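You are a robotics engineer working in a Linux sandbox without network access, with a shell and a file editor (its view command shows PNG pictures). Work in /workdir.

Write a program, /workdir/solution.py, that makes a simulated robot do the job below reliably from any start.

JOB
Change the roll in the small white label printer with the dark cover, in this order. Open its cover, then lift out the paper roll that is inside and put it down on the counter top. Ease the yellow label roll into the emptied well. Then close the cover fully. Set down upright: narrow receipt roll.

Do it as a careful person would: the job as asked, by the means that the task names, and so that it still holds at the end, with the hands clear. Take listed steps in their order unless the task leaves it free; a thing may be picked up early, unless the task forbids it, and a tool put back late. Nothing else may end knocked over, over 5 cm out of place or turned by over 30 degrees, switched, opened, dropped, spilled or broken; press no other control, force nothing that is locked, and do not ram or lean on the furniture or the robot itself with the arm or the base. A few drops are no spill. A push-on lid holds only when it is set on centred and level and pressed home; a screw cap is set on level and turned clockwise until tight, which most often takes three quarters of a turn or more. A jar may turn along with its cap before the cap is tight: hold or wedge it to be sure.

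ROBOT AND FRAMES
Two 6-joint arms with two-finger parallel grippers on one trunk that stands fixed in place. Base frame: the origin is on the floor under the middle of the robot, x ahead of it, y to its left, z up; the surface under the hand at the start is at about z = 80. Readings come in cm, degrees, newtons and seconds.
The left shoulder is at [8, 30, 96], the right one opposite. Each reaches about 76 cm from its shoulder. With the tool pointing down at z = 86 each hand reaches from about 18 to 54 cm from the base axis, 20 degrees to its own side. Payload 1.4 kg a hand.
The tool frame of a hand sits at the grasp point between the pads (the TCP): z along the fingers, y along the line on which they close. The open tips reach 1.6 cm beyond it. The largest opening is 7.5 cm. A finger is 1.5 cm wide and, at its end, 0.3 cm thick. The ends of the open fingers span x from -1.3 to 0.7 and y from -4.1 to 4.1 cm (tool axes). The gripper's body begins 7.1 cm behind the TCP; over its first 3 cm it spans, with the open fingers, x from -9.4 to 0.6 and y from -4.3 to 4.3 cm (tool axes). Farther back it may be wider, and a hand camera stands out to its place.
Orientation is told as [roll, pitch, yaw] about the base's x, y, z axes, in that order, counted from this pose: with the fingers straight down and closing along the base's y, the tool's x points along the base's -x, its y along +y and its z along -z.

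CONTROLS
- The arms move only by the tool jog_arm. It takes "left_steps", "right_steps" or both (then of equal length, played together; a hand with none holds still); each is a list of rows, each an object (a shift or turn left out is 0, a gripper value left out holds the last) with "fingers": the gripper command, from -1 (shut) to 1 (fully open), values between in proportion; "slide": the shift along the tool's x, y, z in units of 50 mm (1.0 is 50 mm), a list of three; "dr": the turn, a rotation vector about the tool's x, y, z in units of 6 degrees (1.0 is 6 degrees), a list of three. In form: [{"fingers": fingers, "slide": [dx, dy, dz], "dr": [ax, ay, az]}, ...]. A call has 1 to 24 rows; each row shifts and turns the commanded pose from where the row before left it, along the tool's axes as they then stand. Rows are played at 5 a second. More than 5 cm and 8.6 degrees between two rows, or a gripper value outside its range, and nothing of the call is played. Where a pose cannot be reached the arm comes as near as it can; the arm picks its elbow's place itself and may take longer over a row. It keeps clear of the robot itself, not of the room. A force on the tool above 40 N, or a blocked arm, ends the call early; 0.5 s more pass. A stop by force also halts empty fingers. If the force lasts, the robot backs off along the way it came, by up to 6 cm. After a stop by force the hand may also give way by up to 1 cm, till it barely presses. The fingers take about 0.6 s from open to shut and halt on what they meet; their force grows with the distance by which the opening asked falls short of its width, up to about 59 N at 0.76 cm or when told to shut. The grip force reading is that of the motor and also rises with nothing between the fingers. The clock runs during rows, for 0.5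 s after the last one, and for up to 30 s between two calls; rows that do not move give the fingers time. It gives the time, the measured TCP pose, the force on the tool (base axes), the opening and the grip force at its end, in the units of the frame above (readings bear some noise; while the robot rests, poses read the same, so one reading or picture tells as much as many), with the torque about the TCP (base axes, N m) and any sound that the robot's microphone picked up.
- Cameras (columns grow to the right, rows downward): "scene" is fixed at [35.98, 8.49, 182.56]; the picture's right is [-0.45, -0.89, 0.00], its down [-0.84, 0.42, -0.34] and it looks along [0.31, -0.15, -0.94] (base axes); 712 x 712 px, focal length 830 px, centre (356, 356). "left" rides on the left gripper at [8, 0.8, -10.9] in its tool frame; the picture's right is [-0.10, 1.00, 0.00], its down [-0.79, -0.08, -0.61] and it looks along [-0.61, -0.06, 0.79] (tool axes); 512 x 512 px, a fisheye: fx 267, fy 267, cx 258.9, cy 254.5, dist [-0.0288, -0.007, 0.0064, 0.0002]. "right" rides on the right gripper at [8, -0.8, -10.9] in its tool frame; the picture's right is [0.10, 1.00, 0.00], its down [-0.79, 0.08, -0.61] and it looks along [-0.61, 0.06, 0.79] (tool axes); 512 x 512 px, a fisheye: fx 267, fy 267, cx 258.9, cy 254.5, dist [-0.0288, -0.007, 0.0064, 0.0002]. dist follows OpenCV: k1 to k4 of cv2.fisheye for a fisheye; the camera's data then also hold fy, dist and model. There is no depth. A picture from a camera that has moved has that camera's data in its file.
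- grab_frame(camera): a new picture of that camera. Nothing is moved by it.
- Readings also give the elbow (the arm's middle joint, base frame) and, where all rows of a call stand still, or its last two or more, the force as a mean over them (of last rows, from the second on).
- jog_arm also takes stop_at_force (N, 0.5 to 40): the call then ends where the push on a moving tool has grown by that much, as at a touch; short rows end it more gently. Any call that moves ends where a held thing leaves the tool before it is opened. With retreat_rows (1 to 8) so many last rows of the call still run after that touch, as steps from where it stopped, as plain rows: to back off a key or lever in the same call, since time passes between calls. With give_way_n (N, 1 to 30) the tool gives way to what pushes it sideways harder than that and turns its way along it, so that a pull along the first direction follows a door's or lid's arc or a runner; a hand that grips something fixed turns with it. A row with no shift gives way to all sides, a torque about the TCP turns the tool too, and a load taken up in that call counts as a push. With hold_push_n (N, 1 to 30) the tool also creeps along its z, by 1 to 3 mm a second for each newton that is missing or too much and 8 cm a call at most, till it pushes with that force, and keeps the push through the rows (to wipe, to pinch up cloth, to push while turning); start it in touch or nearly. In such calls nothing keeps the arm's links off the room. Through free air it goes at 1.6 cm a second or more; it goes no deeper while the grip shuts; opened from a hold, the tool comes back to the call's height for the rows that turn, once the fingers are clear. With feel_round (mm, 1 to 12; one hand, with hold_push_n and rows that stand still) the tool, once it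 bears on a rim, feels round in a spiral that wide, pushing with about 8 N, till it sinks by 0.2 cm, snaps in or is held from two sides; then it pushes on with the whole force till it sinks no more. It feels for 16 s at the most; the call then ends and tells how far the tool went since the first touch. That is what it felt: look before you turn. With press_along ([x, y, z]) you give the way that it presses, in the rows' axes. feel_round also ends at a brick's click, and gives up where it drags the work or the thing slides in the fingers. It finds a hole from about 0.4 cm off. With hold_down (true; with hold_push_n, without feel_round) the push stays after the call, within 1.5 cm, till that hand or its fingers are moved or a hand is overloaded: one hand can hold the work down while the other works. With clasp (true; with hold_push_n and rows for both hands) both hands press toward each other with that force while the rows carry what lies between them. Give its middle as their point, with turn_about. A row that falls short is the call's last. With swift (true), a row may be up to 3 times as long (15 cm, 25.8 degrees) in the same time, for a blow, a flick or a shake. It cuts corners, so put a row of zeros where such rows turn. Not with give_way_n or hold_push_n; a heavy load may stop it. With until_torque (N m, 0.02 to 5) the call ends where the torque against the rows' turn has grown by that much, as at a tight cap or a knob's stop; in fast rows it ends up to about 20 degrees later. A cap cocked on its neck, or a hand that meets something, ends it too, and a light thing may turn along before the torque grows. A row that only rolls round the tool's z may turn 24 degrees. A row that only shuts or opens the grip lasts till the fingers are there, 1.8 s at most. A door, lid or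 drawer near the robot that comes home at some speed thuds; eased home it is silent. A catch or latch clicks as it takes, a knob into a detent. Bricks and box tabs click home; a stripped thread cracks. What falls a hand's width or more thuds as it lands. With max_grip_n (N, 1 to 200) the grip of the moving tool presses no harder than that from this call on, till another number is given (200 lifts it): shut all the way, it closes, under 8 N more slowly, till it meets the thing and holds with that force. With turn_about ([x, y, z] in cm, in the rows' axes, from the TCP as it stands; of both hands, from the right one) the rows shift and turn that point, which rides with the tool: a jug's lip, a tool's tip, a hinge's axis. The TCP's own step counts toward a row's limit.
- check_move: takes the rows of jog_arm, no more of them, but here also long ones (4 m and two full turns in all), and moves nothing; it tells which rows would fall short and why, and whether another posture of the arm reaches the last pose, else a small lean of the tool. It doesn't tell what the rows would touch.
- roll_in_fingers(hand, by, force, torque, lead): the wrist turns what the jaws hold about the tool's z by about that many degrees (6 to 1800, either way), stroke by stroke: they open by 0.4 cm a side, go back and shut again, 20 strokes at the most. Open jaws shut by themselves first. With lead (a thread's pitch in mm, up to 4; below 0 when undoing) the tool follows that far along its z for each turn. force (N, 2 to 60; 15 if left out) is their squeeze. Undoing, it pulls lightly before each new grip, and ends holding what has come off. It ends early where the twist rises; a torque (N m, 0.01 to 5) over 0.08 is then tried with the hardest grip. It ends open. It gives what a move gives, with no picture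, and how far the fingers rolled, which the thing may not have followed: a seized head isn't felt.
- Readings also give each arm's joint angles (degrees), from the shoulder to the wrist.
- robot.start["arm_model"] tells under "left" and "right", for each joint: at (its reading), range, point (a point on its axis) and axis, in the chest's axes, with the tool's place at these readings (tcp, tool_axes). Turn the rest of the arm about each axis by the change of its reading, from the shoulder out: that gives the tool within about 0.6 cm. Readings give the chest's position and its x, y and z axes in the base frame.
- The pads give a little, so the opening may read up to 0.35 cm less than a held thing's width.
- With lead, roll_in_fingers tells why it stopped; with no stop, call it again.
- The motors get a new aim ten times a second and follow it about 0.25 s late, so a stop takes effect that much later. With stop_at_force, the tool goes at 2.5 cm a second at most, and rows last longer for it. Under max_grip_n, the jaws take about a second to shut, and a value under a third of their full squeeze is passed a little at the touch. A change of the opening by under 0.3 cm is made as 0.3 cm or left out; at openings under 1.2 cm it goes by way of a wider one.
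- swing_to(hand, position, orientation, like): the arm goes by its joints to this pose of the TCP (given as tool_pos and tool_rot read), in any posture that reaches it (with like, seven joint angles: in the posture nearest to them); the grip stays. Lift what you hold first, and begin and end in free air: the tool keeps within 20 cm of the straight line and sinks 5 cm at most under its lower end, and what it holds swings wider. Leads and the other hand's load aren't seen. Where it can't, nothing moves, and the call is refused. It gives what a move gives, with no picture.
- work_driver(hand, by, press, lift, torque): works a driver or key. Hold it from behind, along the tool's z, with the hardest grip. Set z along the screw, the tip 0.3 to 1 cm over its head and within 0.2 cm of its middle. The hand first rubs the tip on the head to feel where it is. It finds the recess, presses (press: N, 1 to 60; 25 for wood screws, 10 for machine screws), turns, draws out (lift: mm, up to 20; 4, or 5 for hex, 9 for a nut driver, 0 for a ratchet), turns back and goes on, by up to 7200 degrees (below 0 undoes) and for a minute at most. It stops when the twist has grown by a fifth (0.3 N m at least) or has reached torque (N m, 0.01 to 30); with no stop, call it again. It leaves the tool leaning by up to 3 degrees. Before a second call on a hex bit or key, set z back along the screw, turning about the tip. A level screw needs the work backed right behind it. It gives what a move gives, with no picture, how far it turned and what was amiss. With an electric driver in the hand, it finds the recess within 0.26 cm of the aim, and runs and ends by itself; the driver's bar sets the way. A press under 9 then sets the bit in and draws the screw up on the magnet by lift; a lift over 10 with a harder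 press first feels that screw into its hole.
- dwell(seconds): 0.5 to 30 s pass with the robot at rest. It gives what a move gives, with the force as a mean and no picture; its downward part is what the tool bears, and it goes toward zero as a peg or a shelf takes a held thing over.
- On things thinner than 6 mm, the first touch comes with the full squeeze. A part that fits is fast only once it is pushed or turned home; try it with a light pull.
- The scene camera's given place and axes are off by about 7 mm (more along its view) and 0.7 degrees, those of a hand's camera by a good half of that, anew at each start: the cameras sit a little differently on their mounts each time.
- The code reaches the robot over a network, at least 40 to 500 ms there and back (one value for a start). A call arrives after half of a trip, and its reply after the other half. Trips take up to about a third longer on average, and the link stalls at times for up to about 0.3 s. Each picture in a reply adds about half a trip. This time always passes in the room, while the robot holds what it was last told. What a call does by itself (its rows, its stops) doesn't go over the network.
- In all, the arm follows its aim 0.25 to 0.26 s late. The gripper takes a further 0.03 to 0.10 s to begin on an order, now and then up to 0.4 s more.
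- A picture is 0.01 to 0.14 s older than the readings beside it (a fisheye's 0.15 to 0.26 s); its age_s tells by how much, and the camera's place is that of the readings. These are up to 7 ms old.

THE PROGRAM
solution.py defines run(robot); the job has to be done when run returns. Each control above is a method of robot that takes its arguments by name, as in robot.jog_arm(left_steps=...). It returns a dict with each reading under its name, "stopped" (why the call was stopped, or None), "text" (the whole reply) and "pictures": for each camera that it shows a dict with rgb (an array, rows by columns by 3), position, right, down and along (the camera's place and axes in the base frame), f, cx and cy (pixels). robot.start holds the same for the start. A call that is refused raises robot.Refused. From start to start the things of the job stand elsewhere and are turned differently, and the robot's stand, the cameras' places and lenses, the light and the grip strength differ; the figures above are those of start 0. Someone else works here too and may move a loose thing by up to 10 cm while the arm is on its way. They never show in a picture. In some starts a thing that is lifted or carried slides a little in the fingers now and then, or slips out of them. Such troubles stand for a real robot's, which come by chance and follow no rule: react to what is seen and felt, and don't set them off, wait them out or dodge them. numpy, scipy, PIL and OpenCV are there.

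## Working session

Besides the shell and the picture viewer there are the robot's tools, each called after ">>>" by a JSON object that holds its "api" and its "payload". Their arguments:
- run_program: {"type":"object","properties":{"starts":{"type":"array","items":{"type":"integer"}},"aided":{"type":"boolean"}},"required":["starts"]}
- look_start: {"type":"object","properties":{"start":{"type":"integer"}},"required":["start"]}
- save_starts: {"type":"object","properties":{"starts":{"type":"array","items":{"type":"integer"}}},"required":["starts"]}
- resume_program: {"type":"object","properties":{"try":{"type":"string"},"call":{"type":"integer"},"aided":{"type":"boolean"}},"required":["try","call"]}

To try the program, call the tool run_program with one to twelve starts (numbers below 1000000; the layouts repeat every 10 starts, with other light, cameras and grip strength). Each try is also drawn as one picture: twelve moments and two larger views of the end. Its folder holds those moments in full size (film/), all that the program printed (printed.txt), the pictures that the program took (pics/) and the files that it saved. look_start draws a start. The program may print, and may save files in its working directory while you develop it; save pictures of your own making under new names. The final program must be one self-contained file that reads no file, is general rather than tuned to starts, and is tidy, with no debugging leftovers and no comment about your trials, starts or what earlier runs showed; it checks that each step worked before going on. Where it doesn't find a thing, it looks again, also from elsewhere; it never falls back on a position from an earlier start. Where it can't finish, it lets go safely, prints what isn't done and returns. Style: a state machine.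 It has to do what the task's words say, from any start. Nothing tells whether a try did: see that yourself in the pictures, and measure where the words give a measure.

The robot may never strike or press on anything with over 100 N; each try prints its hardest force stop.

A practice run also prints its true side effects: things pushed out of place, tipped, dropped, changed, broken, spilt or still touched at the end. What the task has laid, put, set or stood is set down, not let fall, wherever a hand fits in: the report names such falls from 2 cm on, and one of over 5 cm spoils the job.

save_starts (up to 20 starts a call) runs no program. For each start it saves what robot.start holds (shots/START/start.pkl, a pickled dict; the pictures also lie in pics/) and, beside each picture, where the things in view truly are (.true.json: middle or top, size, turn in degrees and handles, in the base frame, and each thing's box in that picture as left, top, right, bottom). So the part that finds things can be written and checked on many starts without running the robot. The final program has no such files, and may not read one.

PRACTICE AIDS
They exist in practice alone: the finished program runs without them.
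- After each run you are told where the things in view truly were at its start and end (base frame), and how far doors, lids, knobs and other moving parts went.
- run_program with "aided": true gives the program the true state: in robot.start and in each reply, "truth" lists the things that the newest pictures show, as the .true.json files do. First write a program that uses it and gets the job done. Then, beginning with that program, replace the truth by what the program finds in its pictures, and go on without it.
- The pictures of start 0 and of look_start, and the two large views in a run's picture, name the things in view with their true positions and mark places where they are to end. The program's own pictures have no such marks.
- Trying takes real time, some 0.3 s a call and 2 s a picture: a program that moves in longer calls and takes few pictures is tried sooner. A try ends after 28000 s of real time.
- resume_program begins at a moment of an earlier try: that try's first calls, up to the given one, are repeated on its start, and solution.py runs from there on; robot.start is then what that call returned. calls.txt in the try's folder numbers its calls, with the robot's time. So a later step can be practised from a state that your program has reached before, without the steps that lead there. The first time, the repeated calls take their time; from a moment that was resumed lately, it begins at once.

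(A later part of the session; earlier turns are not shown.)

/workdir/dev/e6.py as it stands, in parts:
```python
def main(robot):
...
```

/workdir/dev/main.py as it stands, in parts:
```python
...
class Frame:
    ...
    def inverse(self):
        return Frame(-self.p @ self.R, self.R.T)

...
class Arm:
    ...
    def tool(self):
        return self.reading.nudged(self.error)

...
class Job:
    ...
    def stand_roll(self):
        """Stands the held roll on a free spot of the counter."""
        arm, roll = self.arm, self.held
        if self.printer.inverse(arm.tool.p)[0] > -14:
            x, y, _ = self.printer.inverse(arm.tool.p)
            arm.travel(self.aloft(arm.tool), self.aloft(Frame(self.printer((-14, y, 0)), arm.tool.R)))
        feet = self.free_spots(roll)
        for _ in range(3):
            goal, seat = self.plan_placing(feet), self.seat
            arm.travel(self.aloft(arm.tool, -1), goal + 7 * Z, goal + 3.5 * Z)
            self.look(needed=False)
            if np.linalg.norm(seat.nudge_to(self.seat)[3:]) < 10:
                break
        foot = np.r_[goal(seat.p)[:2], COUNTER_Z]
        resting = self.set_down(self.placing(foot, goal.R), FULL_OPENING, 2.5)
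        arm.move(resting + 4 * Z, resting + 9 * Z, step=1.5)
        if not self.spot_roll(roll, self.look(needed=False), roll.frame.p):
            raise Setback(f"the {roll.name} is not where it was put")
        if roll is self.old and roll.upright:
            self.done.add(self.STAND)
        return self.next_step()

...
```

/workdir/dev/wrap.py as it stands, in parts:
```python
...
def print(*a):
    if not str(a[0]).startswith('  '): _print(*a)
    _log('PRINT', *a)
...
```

```bash
cd /workdir; python3 - <<'EOF'
import ast,re,collections
s=open('dev/main.py').read()
t=ast.parse(s)
words=collections.Counter(re.findall(r'[A-Za-z_]\w*',s))
for n in ast.walk(t):
    if isinstance(n,(ast.FunctionDef,ast.ClassDef)) and words[n.name]<2: print('unused def',n.name)
    if isinstance(n,ast.Name) and isinstance(n.ctx,ast.Store) and words[n.id]<2: print('unused name',n.id)
    if isinstance(n,ast.Attribute) and isinstance(n.ctx,ast.Store) and words[n.attr]<2: print('unused attr',n.attr)
for f in ast.walk(t):
    if isinstance(f,ast.FunctionDef):
        st={n.id for n in ast.walk(f) if isinstance(n,ast.Name) and isinstance(n.ctx,ast.Store)}|{a.arg for a in f.args.args}
        ld={n.id for n in ast.walk(f) if isinstance(n,ast.Name) and isinstance(n.ctx,ast.Load)}
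        u=st-ld-{'_','self'}
        if u: print(f.name,u)
print([i+1 for i,l in enumerate(s.split('\n')) if len(l)>120])
EOF
python3 -m pyflakes dev/main.py 2>&1 | head; grep -n "open(\|import \|truth\|start[0-9]" dev/main.py
```

```text
unused def __call__
unused def __matmul__
unused def __add__
stand_roll {'x'}
[]
python3.13: No module named pyflakes
9:import collections
10:import itertools
12:import cv2
13:import numpy as np
14:from scipy.spatial.transform import Rotation
```

```bash
cd /workdir; python3 - <<'EOF'
p='dev/main.py'
s=open(p).read()
old='''        if self.printer.inverse(arm.tool.p)[0] > -14:
            x, y, _ = self.printer.inverse(arm.tool.p)
'''
new='''        x, y, _ = self.printer.inverse(arm.tool.p)
        if x > -14:
'''
assert old in s; s=s.replace(old,new)
open(p,'w').write(s)
EOF
cp dev/main.py solution.py; python3 -m py_compile solution.py; md5sum solution.py
```

```text
14e1ff8675eb5fac0169eb7a4d1e3734  solution.py
```

>>> {"api": "run_program", "payload": {"starts": [100,101,102,103,104,105,106,107,108,109]}}

```text
start 100: the program ran to its end; ended at 203 s after 118 calls; force stops 0; side effects: none; picture: runs/036_start100/film.png
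truly, at the start (base frame, cm): label printer lid middle [65.6, -15.6, 92.2], turned to -0.0 degrees (shut 0.0, open 79.0); narrow receipt roll middle [67.0, -15.6, 88.2], turned 90.0 degrees; sales counter top top [59.5, 25.0, 80.0], turned -90.0 degrees; yellow label roll middle [38.4, -23.1, 82.2], turned -30.0 degrees; label printer well top [67.0, -15.6, 86.0], turned -90.0 degrees; bundle of void invoices middle [38.5, 37.0, 80.3], turned -90.0 degrees; label printer print key middle [60.8, -26.4, 91.7], slid to -0.0 (shut 0.0, open 0.4); label printer middle [67.0, -20.0, 85.5], turned -90.0 degrees; fresh ribbon cassette middle [35.5, -59.0, 81.4], turned -90.0 degrees; label printer power switch middle [72.5, -27.9, 91.5], turned to -7.0 degrees (shut -7.0, open 7.0); wad of banknotes middle [37.5, 63.0, 80.5], turned -90.0 degrees; banknote counter start key middle [64.3, 52.6, 95.7], slid to -0.0 (shut 0.0, open 0.4); sales counter third upper drawer middle [42.9, -8.5, 61.9], slid to 0.0 (shut 0.0, open 28.5); uv note checker power switch middle [74.7, 28.0, 94.5], turned to -7.0 degrees (shut -7.0, open 7.0); uv note checker middle [71.8, 35.0, 87.0], turned -90.0 degrees; receipt printer lid middle [71.1, 11.9, 90.2], turned to -0.0 degrees (shut 0.0, open 79.0)
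truly, at the end (base frame, cm): label printer lid middle [65.6, -15.6, 92.2], turned to -0.0 degrees (shut 0.0, open 79.0); narrow receipt roll middle [47.4, -5.2, 82.2], turned 124.0 degrees; sales counter top top [59.5, 25.0, 80.0], turned -90.0 degrees; label printer well top [67.0, -15.6, 86.0], turned -90.0 degrees; bundle of void invoices middle [38.5, 37.0, 80.3], turned -90.0 degrees; receipt printer print key middle [67.3, 2.1, 89.7], slid to -0.0 (shut 0.0, open 0.4); label printer print key middle [60.8, -26.4, 91.8], slid to -0.0 (shut 0.0, open 0.4); label printer middle [67.0, -20.0, 85.5], turned -90.0 degrees; receipt printer lid middle [71.1, 11.9, 90.2], turned to -0.0 degrees (shut 0.0, open 79.0); receipt printer power switch middle [77.0, 0.6, 89.5], turned to -7.0 degrees (shut -7.0, open 7.0); receipt printer middle [72.5, 8.0, 84.5], turned -90.0 degrees; wad of banknotes middle [37.5, 63.0, 80.5], turned -90.0 degrees; banknote counter start key middle [64.3, 52.6, 95.7], slid to -0.0 (shut 0.0, open 0.4); label printer power switch middle [72.5, -27.9, 91.5], turned to -7.0 degrees (shut -7.0, open 7.0); uv note checker power switch middle [74.7, 28.0, 94.5], turned to -7.0 degrees (shut -7.0, open 7.0); uv note checker middle [71.8, 35.0, 87.0], turned -90.0 degrees
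truly, parts that move: label printer lid turns from 0 (shut) to 79 (open) degrees: -0 at the start, -0 to 83.4 on the way, -0 at the end; label printer print key slides from 0 (shut) to 4 (open) mm: -0 at the start, -0 to -0 on the way, -0 at the end; label printer power switch turns from -7 (shut) to 7 (open) degrees: -7 at the start, -7 to -7 on the way, -7 at the end; banknote counter start key slides from 0 (shut) to 4 (open) mm: -0 at the start, -0 to -0 on the way, -0 at the end; sales counter third upper drawer slides from 0 (shut) to 285 (open) mm: 0 at the start, 0 to 0 on the way, 0 at the end; uv note checker power switch turns from -7 (shut) to 7 (open) degrees: -7 at the start, -7 to -7 on the way, -7 at the end; receipt printer lid turns from 0 (shut) to 79 (open) degrees: -0 at the start, -0 to -0 on the way, -0 at the end; dot matrix invoice printer lid turns from 0 (shut) to 79 (open) degrees: -0 at the start, -0 to -0 on the way, -0 at the end
The roll is changed and the cover is shut.

start 101: the program ran to its end; ended at 181 s after 110 calls; force stops 0; side effects: none; picture: runs/036_start101/film.png
truly, at the start (base frame, cm): label printer lid middle [60.6, -20.6, 92.2], turned to -0.0 degrees (shut 0.0, open 79.0); narrow receipt roll middle [62.0, -20.6, 88.2], turned 90.0 degrees; sales counter top top [54.5, 20.0, 80.0], turned -90.0 degrees; yellow label roll middle [44.7, -31.5, 82.2], turned 144.0 degrees; label printer well top [62.0, -20.6, 86.0], turned -90.0 degrees; bundle of void invoices middle [33.5, 32.0, 80.3], turned -90.0 degrees; label printer print key middle [55.8, -31.4, 91.7], slid to -0.0 (shut 0.0, open 0.4); label printer middle [62.0, -25.0, 85.5], turned -90.0 degrees; banknote counter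 start key middle [59.3, 47.6, 95.7], slid to -0.0 (shut 0.0, open 0.4); label printer power switch middle [67.5, -32.9, 91.5], turned to -7.0 degrees (shut -7.0, open 7.0); wad of banknotes middle [32.5, 58.0, 80.5], turned -90.0 degrees; uv note checker middle [66.8, 30.0, 87.0], turned -90.0 degrees; uv note checker power switch middle [69.7, 23.0, 94.5], turned to -7.0 degrees (shut -7.0, open 7.0); receipt printer lid middle [66.1, 6.9, 90.2], turned to -0.0 degrees (shut 0.0, open 79.0); receipt printer print key middle [62.3, -2.9, 89.7], slid to -0.0 (shut 0.0, open 0.4); fresh ribbon cassette middle [30.5, -64.0, 81.4], turned -90.0 degrees
truly, at the end (base frame, cm): label printer lid middle [60.6, -20.5, 92.2], turned to -0.0 degrees (shut 0.0, open 79.0); narrow receipt roll middle [42.5, -12.5, 82.2], turned 115.0 degrees; sales counter top top [54.5, 20.0, 80.0], turned -90.0 degrees; yellow label roll middle [62.5, -20.4, 88.2], turned 146.0 degrees; label printer well top [62.0, -20.5, 86.0], turned -90.0 degrees; bundle of void invoices middle [33.5, 32.0, 80.3], turned -90.0 degrees; label printer print key middle [55.8, -31.4, 91.8], slid to -0.0 (shut 0.0, open 0.4); receipt printer print key middle [62.3, -2.9, 89.7], slid to -0.0 (shut 0.0, open 0.4); banknote counter start key middle [59.3, 47.6, 95.7], slid to -0.0 (shut 0.0, open 0.4); label printer middle [62.0, -25.0, 85.5], turned -90.0 degrees; wad of banknotes middle [32.5, 58.0, 80.5], turned -90.0 degrees; uv note checker middle [66.8, 30.0, 87.0], turned -90.0 degrees; uv note checker power switch middle [69.7, 23.0, 94.5], turned to -7.0 degrees (shut -7.0, open 7.0); label printer power switch middle [67.5, -32.9, 91.5], turned to -7.0 degrees (shut -7.0, open 7.0); receipt printer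 power switch middle [72.0, -4.4, 89.5], turned to -7.0 degrees (shut -7.0, open 7.0); receipt printer lid middle [66.1, 6.9, 90.2], turned to -0.0 degrees (shut 0.0, open 79.0)
truly, parts that move: label printer lid turns from 0 (shut) to 79 (open) degrees: -0 at the start, -0 to 83.2 on the way, -0 at the end; label printer print key slides from 0 (shut) to 4 (open) mm: -0 at the start, -0 to -0 on the way, -0 at the end; banknote counter start key slides from 0 (shut) to 4 (open) mm: -0 at the start, -0 to -0 on the way, -0 at the end; label printer power switch turns from -7 (shut) to 7 (open) degrees: -7 at the start, -7 to -7 on the way, -7 at the end; uv note checker power switch turns from -7 (shut) to 7 (open) degrees: -7 at the start, -7 to -7 on the way, -7 at the end; receipt printer lid turns from 0 (shut) to 79 (open) degrees: -0 at the start, -0 to -0 on the way, -0 at the end; receipt printer print key slides from 0 (shut) to 4 (open) mm: -0 at the start, -0 to -0 on the way, -0 at the end; receipt printer power switch turns from -7 (shut) to 7 (open) degrees: -7 at the start, -7 to -7 on the way, -7 at the end
The roll is changed and the cover is shut.

start 102: the program ran to its end; ended at 246 s after 118 calls; force stops 0; side effects: none; picture: runs/036_start102/film.png
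truly, at the start (base frame, cm): label printer lid middle [70.6, -10.6, 92.2], turned to -0.0 degrees (shut 0.0, open 79.0); narrow receipt roll middle [72.0, -10.6, 88.2], turned 90.0 degrees; sales counter top top [64.5, 30.0, 80.0], turned -90.0 degrees; yellow label roll middle [42.8, -16.3, 82.2], turned -121.0 degrees; bundle of void invoices middle [43.5, 42.0, 80.3], turned -90.0 degrees; fresh ribbon cassette middle [40.5, -54.0, 81.4], turned -90.0 degrees; label printer print key middle [65.8, -21.4, 91.7], slid to -0.0 (shut 0.0, open 0.4); label printer middle [72.0, -15.0, 85.5], turned -90.0 degrees; sales counter third upper drawer middle [47.9, -3.5, 61.9], slid to 0.0 (shut 0.0, open 28.5); receipt printer lid middle [76.1, 16.9, 90.2], turned to -0.0 degrees (shut 0.0, open 79.0); wad of banknotes middle [42.5, 68.0, 80.5], turned -90.0 degrees; receipt printer print key middle [72.3, 7.1, 89.7], slid to -0.0 (shut 0.0, open 0.4); uv note checker power switch middle [79.7, 33.0, 94.5], turned to -7.0 degrees (shut -7.0, open 7.0); dot matrix invoice printer lid middle [75.8, -47.8, 95.0], turned to -0.0 degrees (shut 0.0, open 79.0); banknote counter start key middle [69.3, 57.6, 95.7], slid to -0.0 (shut 0.0, open 0.4); uv note checker middle [76.8, 40.0, 87.0], turned -90.0 degrees
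truly, at the end (base frame, cm): label printer lid middle [70.6, -10.6, 92.2], turned to -0.0 degrees (shut 0.0, open 79.0); narrow receipt roll middle [55.0, -0.6, 82.2], turned 129.0 degrees; sales counter top top [64.5, 30.0, 80.0], turned -90.0 degrees; yellow label roll middle [72.3, -10.5, 88.2], turned -141.0 degrees; bundle of void invoices middle [43.5, 42.0, 80.3], turned -90.0 degrees; receipt printer print key middle [72.3, 7.1, 89.7], slid to -0.0 (shut 0.0, open 0.4); label printer print key middle [65.8, -21.4, 91.8], slid to -0.0 (shut 0.0, open 0.4); label printer middle [72.0, -15.0, 85.5], turned -90.0 degrees; receipt printer lid middle [76.1, 16.9, 90.2], turned to -0.0 degrees (shut 0.0, open 79.0); receipt printer power switch middle [82.0, 5.6, 89.5], turned to -7.0 degrees (shut -7.0, open 7.0); receipt printer middle [77.5, 13.0, 84.5], turned -90.0 degrees; label printer power switch middle [77.5, -22.9, 91.5], turned to -7.0 degrees (shut -7.0, open 7.0); sales counter third upper drawer middle [47.9, -3.5, 61.9], slid to 0.0 (shut 0.0, open 28.5); wad of banknotes middle [42.5, 68.0, 80.5], turned -90.0 degrees; uv note checker power switch middle [79.7, 33.0, 94.5], turned to -7.0 degrees (shut -7.0, open 7.0); banknote counter start key middle [69.3, 57.6, 95.7], slid to -0.0 (shut 0.0, open 0.4)
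truly, parts that move: label printer lid turns from 0 (shut) to 79 (open) degrees: -0 at the start, -0 to 83.3 on the way, -0 at the end; label printer print key slides from 0 (shut) to 4 (open) mm: -0 at the start, -0 to -0 on the way, -0 at the end; sales counter third upper drawer slides from 0 (shut) to 285 (open) mm: 0 at the start, 0 to 0 on the way, 0 at the end; receipt printer lid turns from 0 (shut) to 79 (open) degrees: -0 at the start, -0 to -0 on the way, -0 at the end; receipt printer print key slides from 0 (shut) to 4 (open) mm: -0 at the start, -0 to -0 on the way, -0 at the end; uv note checker power switch turns from -7 (shut) to 7 (open) degrees: -7 at the start, -7 to -7 on the way, -7 at the end; dot matrix invoice printer lid turns from 0 (shut) to 79 (open) degrees: -0 at the start, -0 to -0 on the way, -0 at the end; banknote counter start key slides from 0 (shut) to 4 (open) mm: -0 at the start, -0 to -0 on the way, -0 at the end
The roll is changed and the cover is shut.

start 103: the program ran to its end; ended at 183 s after 104 calls; force stops 0; side effects: none; picture: runs/036_start103/film.png
truly, at the start (base frame, cm): label printer lid middle [60.6, -20.6, 92.2], turned to -0.0 degrees (shut 0.0, open 79.0); narrow receipt roll middle [62.0, -20.6, 88.2], turned 90.0 degrees; sales counter top top [54.5, 20.0, 80.0], turned -90.0 degrees; yellow label roll middle [40.5, -19.1, 82.2], turned -112.0 degrees; label printer well top [62.0, -20.6, 86.0], turned -90.0 degrees; bundle of void invoices middle [33.5, 32.0, 80.3], turned -90.0 degrees; label printer print key middle [55.8, -31.4, 91.7], slid to -0.0 (shut 0.0, open 0.4); label printer middle [62.0, -25.0, 85.5], turned -90.0 degrees; banknote counter start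 key middle [59.3, 47.6, 95.7], slid to -0.0 (shut 0.0, open 0.4); label printer power switch middle [67.5, -32.9, 91.5], turned to -7.0 degrees (shut -7.0, open 7.0); wad of banknotes middle [32.5, 58.0, 80.5], turned -90.0 degrees; uv note checker middle [66.8, 30.0, 87.0], turned -90.0 degrees; uv note checker power switch middle [69.7, 23.0, 94.5], turned to -7.0 degrees (shut -7.0, open 7.0); receipt printer lid middle [66.1, 6.9, 90.2], turned to -0.0 degrees (shut 0.0, open 79.0); receipt printer print key middle [62.3, -2.9, 89.7], slid to -0.0 (shut 0.0, open 0.4); fresh ribbon cassette middle [30.5, -64.0, 81.4], turned -90.0 degrees
truly, at the end (base frame, cm): label printer lid middle [60.6, -20.6, 92.2], turned to -0.0 degrees (shut 0.0, open 79.0); narrow receipt roll middle [42.6, 1.5, 82.2], turned 130.0 degrees; sales counter top top [54.5, 20.0, 80.0], turned -90.0 degrees; yellow label roll middle [62.5, -20.5, 88.2], turned -128.0 degrees; label printer well top [62.0, -20.6, 86.0], turned -90.0 degrees; bundle of void invoices middle [33.5, 32.0, 80.3], turned -90.0 degrees; receipt printer print key middle [62.3, -2.9, 89.7], slid to -0.0 (shut 0.0, open 0.4); receipt printer lid middle [66.1, 6.9, 90.2], turned to -0.0 degrees (shut 0.0, open 79.0); banknote counter start key middle [59.3, 47.6, 95.7], slid to -0.0 (shut 0.0, open 0.4); receipt printer middle [67.5, 3.0, 84.5], turned -90.0 degrees; wad of banknotes middle [32.5, 58.0, 80.5], turned -90.0 degrees; uv note checker middle [66.8, 30.0, 87.0], turned -90.0 degrees; receipt printer power switch middle [72.0, -4.4, 89.5], turned to -7.0 degrees (shut -7.0, open 7.0); uv note checker power switch middle [69.7, 23.0, 94.5], turned to -7.0 degrees (shut -7.0, open 7.0); label printer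 middle [62.0, -25.0, 85.5], turned -90.0 degrees; label printer print key middle [55.8, -31.4, 91.8], slid to -0.0 (shut 0.0, open 0.4)
truly, parts that move: label printer lid turns from 0 (shut) to 79 (open) degrees: -0 at the start, -0 to 83.2 on the way, -0 at the end; label printer print key slides from 0 (shut) to 4 (open) mm: -0 at the start, -0 to -0 on the way, -0 at the end; banknote counter start key slides from 0 (shut) to 4 (open) mm: -0 at the start, -0 to -0 on the way, -0 at the end; label printer power switch turns from -7 (shut) to 7 (open) degrees: -7 at the start, -7 to -7 on the way, -7 at the end; uv note checker power switch turns from -7 (shut) to 7 (open) degrees: -7 at the start, -7 to -7 on the way, -7 at the end; receipt printer lid turns from 0 (shut) to 79 (open) degrees: -0 at the start, -0 to -0 on the way, -0 at the end; receipt printer print key slides from 0 (shut) to 4 (open) mm: -0 at the start, -0 to -0 on the way, -0 at the end; receipt printer power switch turns from -7 (shut) to 7 (open) degrees: -7 at the start, -7 to -7 on the way, -7 at the end
The roll is changed and the cover is shut.

start 104: the program ran to its end; ended at 188 s after 107 calls; force stops 0; side effects: none; picture: runs/036_start104/film.png
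truly, at the start (base frame, cm): label printer lid middle [60.6, -15.6, 92.2], turned to -0.0 degrees (shut 0.0, open 79.0); narrow receipt roll middle [62.0, -15.6, 88.2], turned 90.0 degrees; sales counter top top [54.5, 25.0, 80.0], turned -90.0 degrees; yellow label roll middle [43.0, -9.8, 82.2], turned -70.0 degrees; label printer well top [62.0, -15.6, 86.0], turned -90.0 degrees; bundle of void invoices middle [33.5, 37.0, 80.3], turned -90.0 degrees; label printer print key middle [55.8, -26.4, 91.7], slid to -0.0 (shut 0.0, open 0.4); label printer middle [62.0, -20.0, 85.5], turned -90.0 degrees; label printer power switch middle [67.5, -27.9, 91.5], turned to -7.0 degrees (shut -7.0, open 7.0); uv note checker power switch middle [69.7, 28.0, 94.5], turned to -7.0 degrees (shut -7.0, open 7.0); uv note checker middle [66.8, 35.0, 87.0], turned -90.0 degrees; banknote counter start key middle [59.3, 52.6, 95.7], slid to -0.0 (shut 0.0, open 0.4); fresh ribbon cassette middle [30.5, -59.0, 81.4], turned -90.0 degrees; receipt printer lid middle [66.1, 11.9, 90.2], turned to -0.0 degrees (shut 0.0, open 79.0); wad of banknotes middle [32.5, 63.0, 80.5], turned -90.0 degrees; dot matrix invoice printer lid middle [65.8, -52.8, 95.0], turned to -0.0 degrees (shut 0.0, open 79.0)
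truly, at the end (base frame, cm): label printer lid middle [60.6, -15.6, 92.2], turned to -0.0 degrees (shut 0.0, open 79.0); narrow receipt roll middle [42.5, 11.0, 82.2], turned 139.0 degrees; sales counter top top [54.5, 25.0, 80.0], turned -90.0 degrees; yellow label roll middle [62.2, -15.8, 88.2], turned -100.0 degrees; label printer well top [62.0, -15.6, 86.0], turned -90.0 degrees; bundle of void invoices middle [33.5, 37.0, 80.3], turned -90.0 degrees; receipt printer print key middle [62.3, 2.1, 89.7], slid to -0.0 (shut 0.0, open 0.4); receipt printer lid middle [66.1, 11.9, 90.2], turned to -0.0 degrees (shut 0.0, open 79.0); receipt printer middle [67.5, 8.0, 84.5], turned -90.0 degrees; uv note checker power switch middle [69.7, 28.0, 94.5], turned to -7.0 degrees (shut -7.0, open 7.0); uv note checker middle [66.8, 35.0, 87.0], turned -90.0 degrees; banknote counter start key middle [59.3, 52.6, 95.7], slid to -0.0 (shut 0.0, open 0.4); receipt printer power switch middle [72.0, 0.6, 89.5], turned to -7.0 degrees (shut -7.0, open 7.0); wad of banknotes middle [32.5, 63.0, 80.5], turned -90.0 degrees; label printer middle [62.0, -20.0, 85.5], turned -90.0 degrees; label printer print key middle [55.8, -26.4, 91.8], slid to -0.0 (shut 0.0, open 0.4)
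truly, parts that move: label printer lid turns from 0 (shut) to 79 (open) degrees: -0 at the start, -0 to 83.5 on the way, -0 at the end; label printer print key slides from 0 (shut) to 4 (open) mm: -0 at the start, -0 to -0 on the way, -0 at the end; label printer power switch turns from -7 (shut) to 7 (open) degrees: -7 at the start, -7 to -7 on the way, -7 at the end; uv note checker power switch turns from -7 (shut) to 7 (open) degrees: -7 at the start, -7 to -7 on the way, -7 at the end; banknote counter start key slides from 0 (shut) to 4 (open) mm: -0 at the start, -0 to -0 on the way, -0 at the end; receipt printer lid turns from 0 (shut) to 79 (open) degrees: -0 at the start, -0 to -0 on the way, -0 at the end; dot matrix invoice printer lid turns from 0 (shut) to 79 (open) degrees: -0 at the start, -0 to -0 on the way, -0 at the end; receipt printer print key slides from 0 (shut) to 4 (open) mm: -0 at the start, -0 to -0 on the way, -0 at the end
The roll is changed and the cover is shut.

start 105: the program ran to its end; ended at 205 s after 105 calls; force stops 0; side effects: none; picture: runs/036_start105/film.png
truly, at the start (base frame, cm): label printer lid middle [65.6, -15.6, 92.2], turned to -0.0 degrees (shut 0.0, open 79.0); narrow receipt roll middle [67.0, -15.6, 88.2], turned 90.0 degrees; sales counter top top [59.5, 25.0, 80.0], turned -90.0 degrees; yellow label roll middle [43.3, -28.2, 82.2], turned 20.0 degrees; label printer well top [67.0, -15.6, 86.0], turned -90.0 degrees; bundle of void invoices middle [38.5, 37.0, 80.3], turned -90.0 degrees; label printer print key middle [60.8, -26.4, 91.7], slid to -0.0 (shut 0.0, open 0.4); label printer middle [67.0, -20.0, 85.5], turned -90.0 degrees; fresh ribbon cassette middle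 [35.5, -59.0, 81.4], turned -90.0 degrees; label printer power switch middle [72.5, -27.9, 91.5], turned to -7.0 degrees (shut -7.0, open 7.0); wad of banknotes middle [37.5, 63.0, 80.5], turned -90.0 degrees; banknote counter start key middle [64.3, 52.6, 95.7], slid to -0.0 (shut 0.0, open 0.4); uv note checker power switch middle [74.7, 28.0, 94.5], turned to -7.0 degrees (shut -7.0, open 7.0); uv note checker middle [71.8, 35.0, 87.0], turned -90.0 degrees; receipt printer lid middle [71.1, 11.9, 90.2], turned to -0.0 degrees (shut 0.0, open 79.0); dot matrix invoice printer lid middle [70.8, -52.8, 95.0], turned to -0.0 degrees (shut 0.0, open 79.0)
truly, at the end (base frame, cm): label printer lid middle [65.6, -15.6, 92.2], turned to -0.0 degrees (shut 0.0, open 79.0); narrow receipt roll middle [47.4, -7.5, 82.2], turned 119.0 degrees; sales counter top top [59.5, 25.0, 80.0], turned -90.0 degrees; label printer well top [67.0, -15.6, 86.0], turned -90.0 degrees; bundle of void invoices middle [38.5, 37.0, 80.3], turned -90.0 degrees; label printer print key middle [60.8, -26.4, 91.8], slid to -0.0 (shut 0.0, open 0.4); receipt printer print key middle [67.3, 2.1, 89.7], slid to -0.0 (shut 0.0, open 0.4); label printer middle [67.0, -20.0, 85.5], turned -90.0 degrees; receipt printer lid middle [71.1, 11.9, 90.2], turned to -0.0 degrees (shut 0.0, open 79.0); receipt printer power switch middle [77.0, 0.6, 89.5], turned to -7.0 degrees (shut -7.0, open 7.0); label printer power switch middle [72.5, -27.9, 91.5], turned to -7.0 degrees (shut -7.0, open 7.0); receipt printer middle [72.5, 8.0, 84.5], turned -90.0 degrees; wad of banknotes middle [37.5, 63.0, 80.5], turned -90.0 degrees; banknote counter start key middle [64.3, 52.6, 95.7], slid to -0.0 (shut 0.0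, open 0.4); uv note checker power switch middle [74.7, 28.0, 94.5], turned to -7.0 degrees (shut -7.0, open 7.0); uv note checker middle [71.8, 35.0, 87.0], turned -90.0 degrees
truly, parts that move: label printer lid turns from 0 (shut) to 79 (open) degrees: -0 at the start, -0 to 83.2 on the way, -0 at the end; label printer print key slides from 0 (shut) to 4 (open) mm: -0 at the start, -0 to -0 on the way, -0 at the end; label printer power switch turns from -7 (shut) to 7 (open) degrees: -7 at the start, -7 to -7 on the way, -7 at the end; banknote counter start key slides from 0 (shut) to 4 (open) mm: -0 at the start, -0 to -0 on the way, -0 at the end; uv note checker power switch turns from -7 (shut) to 7 (open) degrees: -7 at the start, -7 to -7 on the way, -7 at the end; receipt printer lid turns from 0 (shut) to 79 (open) degrees: -0 at the start, -0 to -0 on the way, -0 at the end; dot matrix invoice printer lid turns from 0 (shut) to 79 (open) degrees: -0 at the start, -0 to -0 on the way, -0 at the end; receipt printer print key slides from 0 (shut) to 4 (open) mm: -0 at the start, -0 to -0 on the way, -0 at the end
The roll is changed and the cover is shut.

start 106: the program ran to its end; ended at 180 s after 106 calls; force stops 0; side effects: none; picture: runs/036_start106/film.png
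truly, at the start (base frame, cm): label printer lid middle [60.6, -20.6, 92.2], turned to -0.0 degrees (shut 0.0, open 79.0); narrow receipt roll middle [62.0, -20.6, 88.2], turned 90.0 degrees; sales counter top top [54.5, 20.0, 80.0], turned -90.0 degrees; yellow label roll middle [45.2, -36.9, 82.2], turned -126.0 degrees; label printer well top [62.0, -20.6, 86.0], turned -90.0 degrees; bundle of void invoices middle [33.5, 32.0, 80.3], turned -90.0 degrees; label printer print key middle [55.8, -31.4, 91.7], slid to -0.0 (shut 0.0, open 0.4); label printer middle [62.0, -25.0, 85.5], turned -90.0 degrees; banknote counter start key middle [59.3, 47.6, 95.7], slid to -0.0 (shut 0.0, open 0.4); label printer power switch middle [67.5, -32.9, 91.5], turned to -7.0 degrees (shut -7.0, open 7.0); wad of banknotes middle [32.5, 58.0, 80.5], turned -90.0 degrees; uv note checker middle [66.8, 30.0, 87.0], turned -90.0 degrees; uv note checker power switch middle [69.7, 23.0, 94.5], turned to -7.0 degrees (shut -7.0, open 7.0); receipt printer lid middle [66.1, 6.9, 90.2], turned to -0.0 degrees (shut 0.0, open 79.0); receipt printer print key middle [62.3, -2.9, 89.7], slid to -0.0 (shut 0.0, open 0.4); fresh ribbon cassette middle [30.5, -64.0, 81.4], turned -90.0 degrees
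truly, at the end (base frame, cm): label printer lid middle [60.6, -20.6, 92.2], turned to -0.0 degrees (shut 0.0, open 79.0); narrow receipt roll middle [42.4, -12.4, 82.2], turned 116.0 degrees; sales counter top top [54.5, 20.0, 80.0], turned -90.0 degrees; label printer well top [62.0, -20.6, 86.0], turned -90.0 degrees; bundle of void invoices middle [33.5, 32.0, 80.3], turned -90.0 degrees; label printer print key middle [55.8, -31.4, 91.8], slid to -0.0 (shut 0.0, open 0.4); receipt printer print key middle [62.3, -2.9, 89.7], slid to -0.0 (shut 0.0, open 0.4); banknote counter start key middle [59.3, 47.6, 95.7], slid to -0.0 (shut 0.0, open 0.4); label printer middle [62.0, -25.0, 85.5], turned -90.0 degrees; wad of banknotes middle [32.5, 58.0, 80.5], turned -90.0 degrees; uv note checker middle [66.8, 30.0, 87.0], turned -90.0 degrees; uv note checker power switch middle [69.7, 23.0, 94.5], turned to -7.0 degrees (shut -7.0, open 7.0); receipt printer lid middle [66.1, 6.9, 90.2], turned to -0.0 degrees (shut 0.0, open 79.0); receipt printer power switch middle [72.0, -4.4, 89.5], turned to -7.0 degrees (shut -7.0, open 7.0); receipt printer middle [67.5, 3.0, 84.5], turned -90.0 degrees; label printer power switch middle [67.5, -32.9, 91.5], turned to -7.0 degrees (shut -7.0, open 7.0)
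truly, parts that move: label printer lid turns from 0 (shut) to 79 (open) degrees: -0 at the start, -0 to 83.6 on the way, -0 at the end; label printer print key slides from 0 (shut) to 4 (open) mm: -0 at the start, -0 to -0 on the way, -0 at the end; banknote counter start key slides from 0 (shut) to 4 (open) mm: -0 at the start, -0 to -0 on the way, -0 at the end; label printer power switch turns from -7 (shut) to 7 (open) degrees: -7 at the start, -7 to -7 on the way, -7 at the end; uv note checker power switch turns from -7 (shut) to 7 (open) degrees: -7 at the start, -7 to -7 on the way, -7 at the end; receipt printer lid turns from 0 (shut) to 79 (open) degrees: -0 at the start, -0 to -0 on the way, -0 at the end; receipt printer print key slides from 0 (shut) to 4 (open) mm: -0 at the start, -0 to -0 on the way, -0 at the end; receipt printer power switch turns from -7 (shut) to 7 (open) degrees: -7 at the start, -7 to -7 on the way, -7 at the end
The roll is changed and the cover is shut.

start 107: the program ran to its end; ended at 169 s after 103 calls; force stops 0; side effects: none; picture: runs/036_start107/film.png
truly, at the start (base frame, cm): label printer lid middle [60.6, -20.6, 92.2], turned to -0.0 degrees (shut 0.0, open 79.0); narrow receipt roll middle [62.0, -20.6, 88.2], turned 90.0 degrees; sales counter top top [54.5, 20.0, 80.0], turned -90.0 degrees; yellow label roll middle [32.9, -24.2, 82.2], turned 13.0 degrees; label printer well top [62.0, -20.6, 86.0], turned -90.0 degrees; bundle of void invoices middle [33.5, 32.0, 80.3], turned -90.0 degrees; label printer middle [62.0, -25.0, 85.5], turned -90.0 degrees; banknote counter start key middle [59.3, 47.6, 95.7], slid to -0.0 (shut 0.0, open 0.4); label printer power switch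 middle [67.5, -32.9, 91.5], turned to -7.0 degrees (shut -7.0, open 7.0); uv note checker middle [66.8, 30.0, 87.0], turned -90.0 degrees; wad of banknotes middle [32.5, 58.0, 80.5], turned -90.0 degrees; uv note checker power switch middle [69.7, 23.0, 94.5], turned to -7.0 degrees (shut -7.0, open 7.0); receipt printer lid middle [66.1, 6.9, 90.2], turned to -0.0 degrees (shut 0.0, open 79.0); receipt printer print key middle [62.3, -2.9, 89.7], slid to -0.0 (shut 0.0, open 0.4); fresh ribbon cassette middle [30.5, -64.0, 81.4], turned -90.0 degrees; dot matrix invoice printer lid middle [65.8, -57.8, 95.0], turned to -0.0 degrees (shut 0.0, open 79.0)
truly, at the end (base frame, cm): label printer lid middle [60.6, -20.5, 92.2], turned to -0.0 degrees (shut 0.0, open 79.0); narrow receipt roll middle [45.5, -8.7, 82.2], turned 119.0 degrees; sales counter top top [54.5, 20.0, 80.0], turned -90.0 degrees; label printer well top [62.0, -20.5, 86.0], turned -90.0 degrees; bundle of void invoices middle [33.5, 32.0, 80.3], turned -90.0 degrees; receipt printer print key middle [62.3, -2.9, 89.7], slid to -0.0 (shut 0.0, open 0.4); label printer print key middle [55.8, -31.4, 91.8], slid to -0.0 (shut 0.0, open 0.4); label printer middle [62.0, -25.0, 85.5], turned -90.0 degrees; banknote counter start key middle [59.3, 47.6, 95.7], slid to -0.0 (shut 0.0, open 0.4); receipt printer lid middle [66.1, 6.9, 90.2], turned to -0.0 degrees (shut 0.0, open 79.0); receipt printer power switch middle [72.0, -4.4, 89.5], turned to -7.0 degrees (shut -7.0, open 7.0); receipt printer middle [67.5, 3.0, 84.5], turned -90.0 degrees; uv note checker middle [66.8, 30.0, 87.0], turned -90.0 degrees; wad of banknotes middle [32.5, 58.0, 80.5], turned -90.0 degrees; uv note checker power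 switch middle [69.7, 23.0, 94.5], turned to -7.0 degrees (shut -7.0, open 7.0); label printer power switch middle [67.5, -32.9, 91.5], turned to -7.0 degrees (shut -7.0, open 7.0)
truly, parts that move: label printer lid turns from 0 (shut) to 79 (open) degrees: -0 at the start, -0 to 83 on the way, -0 at the end; banknote counter start key slides from 0 (shut) to 4 (open) mm: -0 at the start, -0 to -0 on the way, -0 at the end; label printer power switch turns from -7 (shut) to 7 (open) degrees: -7 at the start, -7 to -7 on the way, -7 at the end; uv note checker power switch turns from -7 (shut) to 7 (open) degrees: -7 at the start, -7 to -7 on the way, -7 at the end; receipt printer lid turns from 0 (shut) to 79 (open) degrees: -0 at the start, -0 to -0 on the way, -0 at the end; receipt printer print key slides from 0 (shut) to 4 (open) mm: -0 at the start, -0 to -0 on the way, -0 at the end; dot matrix invoice printer lid turns from 0 (shut) to 79 (open) degrees: -0 at the start, -0 to -0 on the way, -0 at the end; receipt printer power switch turns from -7 (shut) to 7 (open) degrees: -7 at the start, -7 to -7 on the way, -7 at the end
The roll is changed and the cover is shut.

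start 108: the program ran to its end; ended at 193 s after 99 calls; force stops 0; side effects: none; picture: runs/036_start108/film.png
truly, at the start (base frame, cm): label printer lid middle [60.6, -20.6, 92.2], turned to -0.0 degrees (shut 0.0, open 79.0); narrow receipt roll middle [62.0, -20.6, 88.2], turned 90.0 degrees; sales counter top top [54.5, 20.0, 80.0], turned -90.0 degrees; yellow label roll middle [47.6, -30.2, 82.2], turned 14.0 degrees; label printer well top [62.0, -20.6, 86.0], turned -90.0 degrees; bundle of void invoices middle [33.5, 32.0, 80.3], turned -90.0 degrees; label printer print key middle [55.8, -31.4, 91.7], slid to -0.0 (shut 0.0, open 0.4); label printer middle [62.0, -25.0, 85.5], turned -90.0 degrees; banknote counter start key middle [59.3, 47.6, 95.7], slid to -0.0 (shut 0.0, open 0.4); label printer power switch middle [67.5, -32.9, 91.5], turned to -7.0 degrees (shut -7.0, open 7.0); wad of banknotes middle [32.5, 58.0, 80.5], turned -90.0 degrees; uv note checker middle [66.8, 30.0, 87.0], turned -90.0 degrees; uv note checker power switch middle [69.7, 23.0, 94.5], turned to -7.0 degrees (shut -7.0, open 7.0); receipt printer lid middle [66.1, 6.9, 90.2], turned to -0.0 degrees (shut 0.0, open 79.0); receipt printer print key middle [62.3, -2.9, 89.7], slid to -0.0 (shut 0.0, open 0.4); fresh ribbon cassette middle [30.5, -64.0, 81.4], turned -90.0 degrees
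truly, at the end (base frame, cm): label printer lid middle [60.6, -20.6, 92.2], turned to -0.0 degrees (shut 0.0, open 79.0); narrow receipt roll middle [42.6, -10.2, 82.2], turned 113.0 degrees; sales counter top top [54.5, 20.0, 80.0], turned -90.0 degrees; yellow label roll middle [62.3, -20.5, 88.2], turned 18.0 degrees; label printer well top [62.0, -20.6, 86.0], turned -90.0 degrees; bundle of void invoices middle [33.5, 32.0, 80.3], turned -90.0 degrees; receipt printer print key middle [62.3, -2.9, 89.7], slid to -0.0 (shut 0.0, open 0.4); label printer print key middle [55.8, -31.4, 91.8], slid to -0.0 (shut 0.0, open 0.4); banknote counter start key middle [59.3, 47.6, 95.7], slid to -0.0 (shut 0.0, open 0.4); label printer middle [62.0, -25.0, 85.5], turned -90.0 degrees; wad of banknotes middle [32.5, 58.0, 80.5], turned -90.0 degrees; uv note checker middle [66.8, 30.0, 87.0], turned -90.0 degrees; uv note checker power switch middle [69.7, 23.0, 94.5], turned to -7.0 degrees (shut -7.0, open 7.0); receipt printer lid middle [66.1, 6.9, 90.2], turned to -0.0 degrees (shut 0.0, open 79.0); receipt printer power switch middle [72.0, -4.4, 89.5], turned to -7.0 degrees (shut -7.0, open 7.0); receipt printer middle [67.5, 3.0, 84.5], turned -90.0 degrees
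truly, parts that move: label printer lid turns from 0 (shut) to 79 (open) degrees: -0 at the start, -0 to 83 on the way, -0 at the end; label printer print key slides from 0 (shut) to 4 (open) mm: -0 at the start, -0 to -0 on the way, -0 at the end; banknote counter start key slides from 0 (shut) to 4 (open) mm: -0 at the start, -0 to -0 on the way, -0 at the end; label printer power switch turns from -7 (shut) to 7 (open) degrees: -7 at the start, -7 to -7 on the way, -7 at the end; uv note checker power switch turns from -7 (shut) to 7 (open) degrees: -7 at the start, -7 to -7 on the way, -7 at the end; receipt printer lid turns from 0 (shut) to 79 (open) degrees: -0 at the start, -0 to -0 on the way, -0 at the end; receipt printer print key slides from 0 (shut) to 4 (open) mm: -0 at the start, -0 to -0 on the way, -0 at the end; receipt printer power switch turns from -7 (shut) to 7 (open) degrees: -7 at the start, -7 to -7 on the way, -7 at the end
The roll is changed and the cover is shut.

start 109: the program ran to its end; ended at 176 s after 106 calls; force stops 0; side effects: none; picture: runs/036_start109/film.png
truly, at the start (base frame, cm): label printer lid middle [60.6, -25.6, 92.2], turned to -0.0 degrees (shut 0.0, open 79.0); narrow receipt roll middle [62.0, -25.6, 88.2], turned 90.0 degrees; sales counter top top [54.5, 15.0, 80.0], turned -90.0 degrees; yellow label roll middle [46.4, -19.1, 82.2], turned -130.0 degrees; label printer well top [62.0, -25.6, 86.0], turned -90.0 degrees; bundle of void invoices middle [33.5, 27.0, 80.3], turned -90.0 degrees; label printer print key middle [55.8, -36.4, 91.7], slid to -0.0 (shut 0.0, open 0.4); label printer middle [62.0, -30.0, 85.5], turned -90.0 degrees; banknote counter start key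 middle [59.3, 42.6, 95.7], slid to -0.0 (shut 0.0, open 0.4); wad of banknotes middle [32.5, 53.0, 80.5], turned -90.0 degrees; label printer power switch middle [67.5, -37.9, 91.5], turned to -7.0 degrees (shut -7.0, open 7.0); uv note checker middle [66.8, 25.0, 87.0], turned -90.0 degrees; receipt printer print key middle [62.3, -7.9, 89.7], slid to -0.0 (shut 0.0, open 0.4); uv note checker power switch middle [69.7, 18.0, 94.5], turned to -7.0 degrees (shut -7.0, open 7.0); banknote counter middle [67.5, 53.0, 90.5], turned -90.0 degrees; banknote counter power switch middle [75.0, 41.1, 95.5], turned to -7.0 degrees (shut -7.0, open 7.0)
truly, at the end (base frame, cm): label printer lid middle [60.6, -25.6, 92.2], turned to -0.0 degrees (shut 0.0, open 79.0); narrow receipt roll middle [42.6, 0.7, 82.2], turned 131.0 degrees; sales counter top top [54.5, 15.0, 80.0], turned -90.0 degrees; yellow label roll middle [62.5, -25.7, 88.2], turned -149.0 degrees; label printer well top [62.0, -25.6, 86.0], turned -90.0 degrees; bundle of void invoices middle [33.5, 27.0, 80.3], turned -90.0 degrees; receipt printer print key middle [62.3, -7.9, 89.7], slid to -0.0 (shut 0.0, open 0.4); banknote counter start key middle [59.3, 42.6, 95.7], slid to -0.0 (shut 0.0, open 0.4); receipt printer lid middle [66.1, 1.9, 90.2], turned to -0.0 degrees (shut 0.0, open 79.0); wad of banknotes middle [32.5, 53.0, 80.5], turned -90.0 degrees; receipt printer middle [67.5, -2.0, 84.5], turned -90.0 degrees; uv note checker middle [66.8, 25.0, 87.0], turned -90.0 degrees; uv note checker power switch middle [69.7, 18.0, 94.5], turned to -7.0 degrees (shut -7.0, open 7.0); receipt printer power switch middle [72.0, -9.4, 89.5], turned to -7.0 degrees (shut -7.0, open 7.0); banknote counter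 middle [67.5, 53.0, 90.5], turned -90.0 degrees; banknote counter power switch middle [75.0, 41.1, 95.5], turned to -7.0 degrees (shut -7.0, open 7.0)
truly, parts that move: label printer lid turns from 0 (shut) to 79 (open) degrees: -0 at the start, -0 to 83.1 on the way, -0 at the end; label printer print key slides from 0 (shut) to 4 (open) mm: -0 at the start, -0 to -0 on the way, -0 at the end; banknote counter start key slides from 0 (shut) to 4 (open) mm: -0 at the start, -0 to -0 on the way, -0 at the end; label printer power switch turns from -7 (shut) to 7 (open) degrees: -7 at the start, -7 to -7 on the way, -7 at the end; receipt printer print key slides from 0 (shut) to 4 (open) mm: -0 at the start, -0 to -0 on the way, -0 at the end; uv note checker power switch turns from -7 (shut) to 7 (open) degrees: -7 at the start, -7 to -7 on the way, -7 at the end; banknote counter power switch turns from -7 (shut) to 7 (open) degrees: -7 at the start, -7 to -7 on the way, -7 at the end; receipt printer power switch turns from -7 (shut) to 7 (open) degrees: -7 at the start, -7 to -7 on the way, -7 at the end
The roll is changed and the cover is shut.
```

```bash
cd /workdir/runs; ls 036_start100 036_start100/pics | head -70; head -30 036_start100/calls.txt | cut -c1-160; cat 036_start10*/printed.txt | sort | uniq -c
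```

```text
036_start100:
calls.txt
film
film.png
pics
printed.txt
solution.py

036_start100/pics:
000_left.json
000_left.png
000_right.json
000_right.png
000_scene.json
000_scene.png
004_right.json
004_right.png
006_right.json
006_right.png
009_right.json
009_right.png
011_right.json
011_right.png
013_right.json
013_right.png
016_right.json
016_right.png
019_right.json
019_right.png
039_right.json
039_right.png
041_right.json
041_right.png
045_right.json
045_right.png
054_right.json
054_right.png
066_scene.json
066_scene.png
069_right.json
069_right.png
077_right.json
077_right.png
079_right.json
079_right.png
084_right.json
084_right.png
086_right.json
086_right.png
091_right.json
091_right.png
094_right.json
094_right.png
096_right.json
096_right.png
108_right.json
108_right.png
110_right.json
110_right.png
119_right.json
119_right.png
121_right.json
121_right.png
142_right.json
142_right.png
144_right.json
144_right.png
1 2.6 s jog_arm
2 5.9 s jog_arm
3 6.0 s grab_frame
4 8.9 s jog_arm
5 9.1 s grab_frame
6 13.7 s jog_arm
7 13.8 s grab_frame
8 15.9 s jog_arm
9 16.1 s grab_frame
10 18.0 s jog_arm
11 18.1 s grab_frame
12 20.1 s jog_arm
13 20.2 s grab_frame
14 21.6 s jog_arm
15 23.9 s jog_arm
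16 24.0 s grab_frame
17 25.8 s jog_arm
18 27.2 s jog_arm
19 29.7 s jog_arm
20 31.3 s jog_arm
21 32.9 s jog_arm
22 34.4 s jog_arm
23 35.8 s jog_arm
24 37.2 s jog_arm
25 38.8 s jog_arm
26 40.4 s jog_arm
27 42.1 s jog_arm
28 43.5 s jog_arm
29 48.9 s jog_arm
30 50.0 s jog_arm
     10 The roll is changed and the cover is shut.
```

```bash
cd /workdir; cat > dev/ends.py <<'EOF'
import sys,glob,cv2,numpy as np
cols=[]
for d in sorted(glob.glob('runs/%s*'%sys.argv[1])):
    p=sorted(glob.glob(d+'/pics/*_right.png')); col=[]
    for f in (p[-6],p[-2],sorted(glob.glob(d+'/film/*.png'))[-1]):
        im=cv2.imread(f); im=(255*(im/255)**0.75).astype('u1')
        im=cv2.resize(im,(300,300),interpolation=cv2.INTER_AREA)
        cv2.putText(im,d.split('start')[1],(4,18),0,0.6,(255,255,255),2); col.append(im)
    cols.append(np.vstack(col))
for k in range(0,len(cols),5): cv2.imwrite('/tmp/ends%d.png'%(k//5),np.hstack(cols[k:k+5]))
EOF
python3 dev/ends.py 036_
```

```text
(no output)
```

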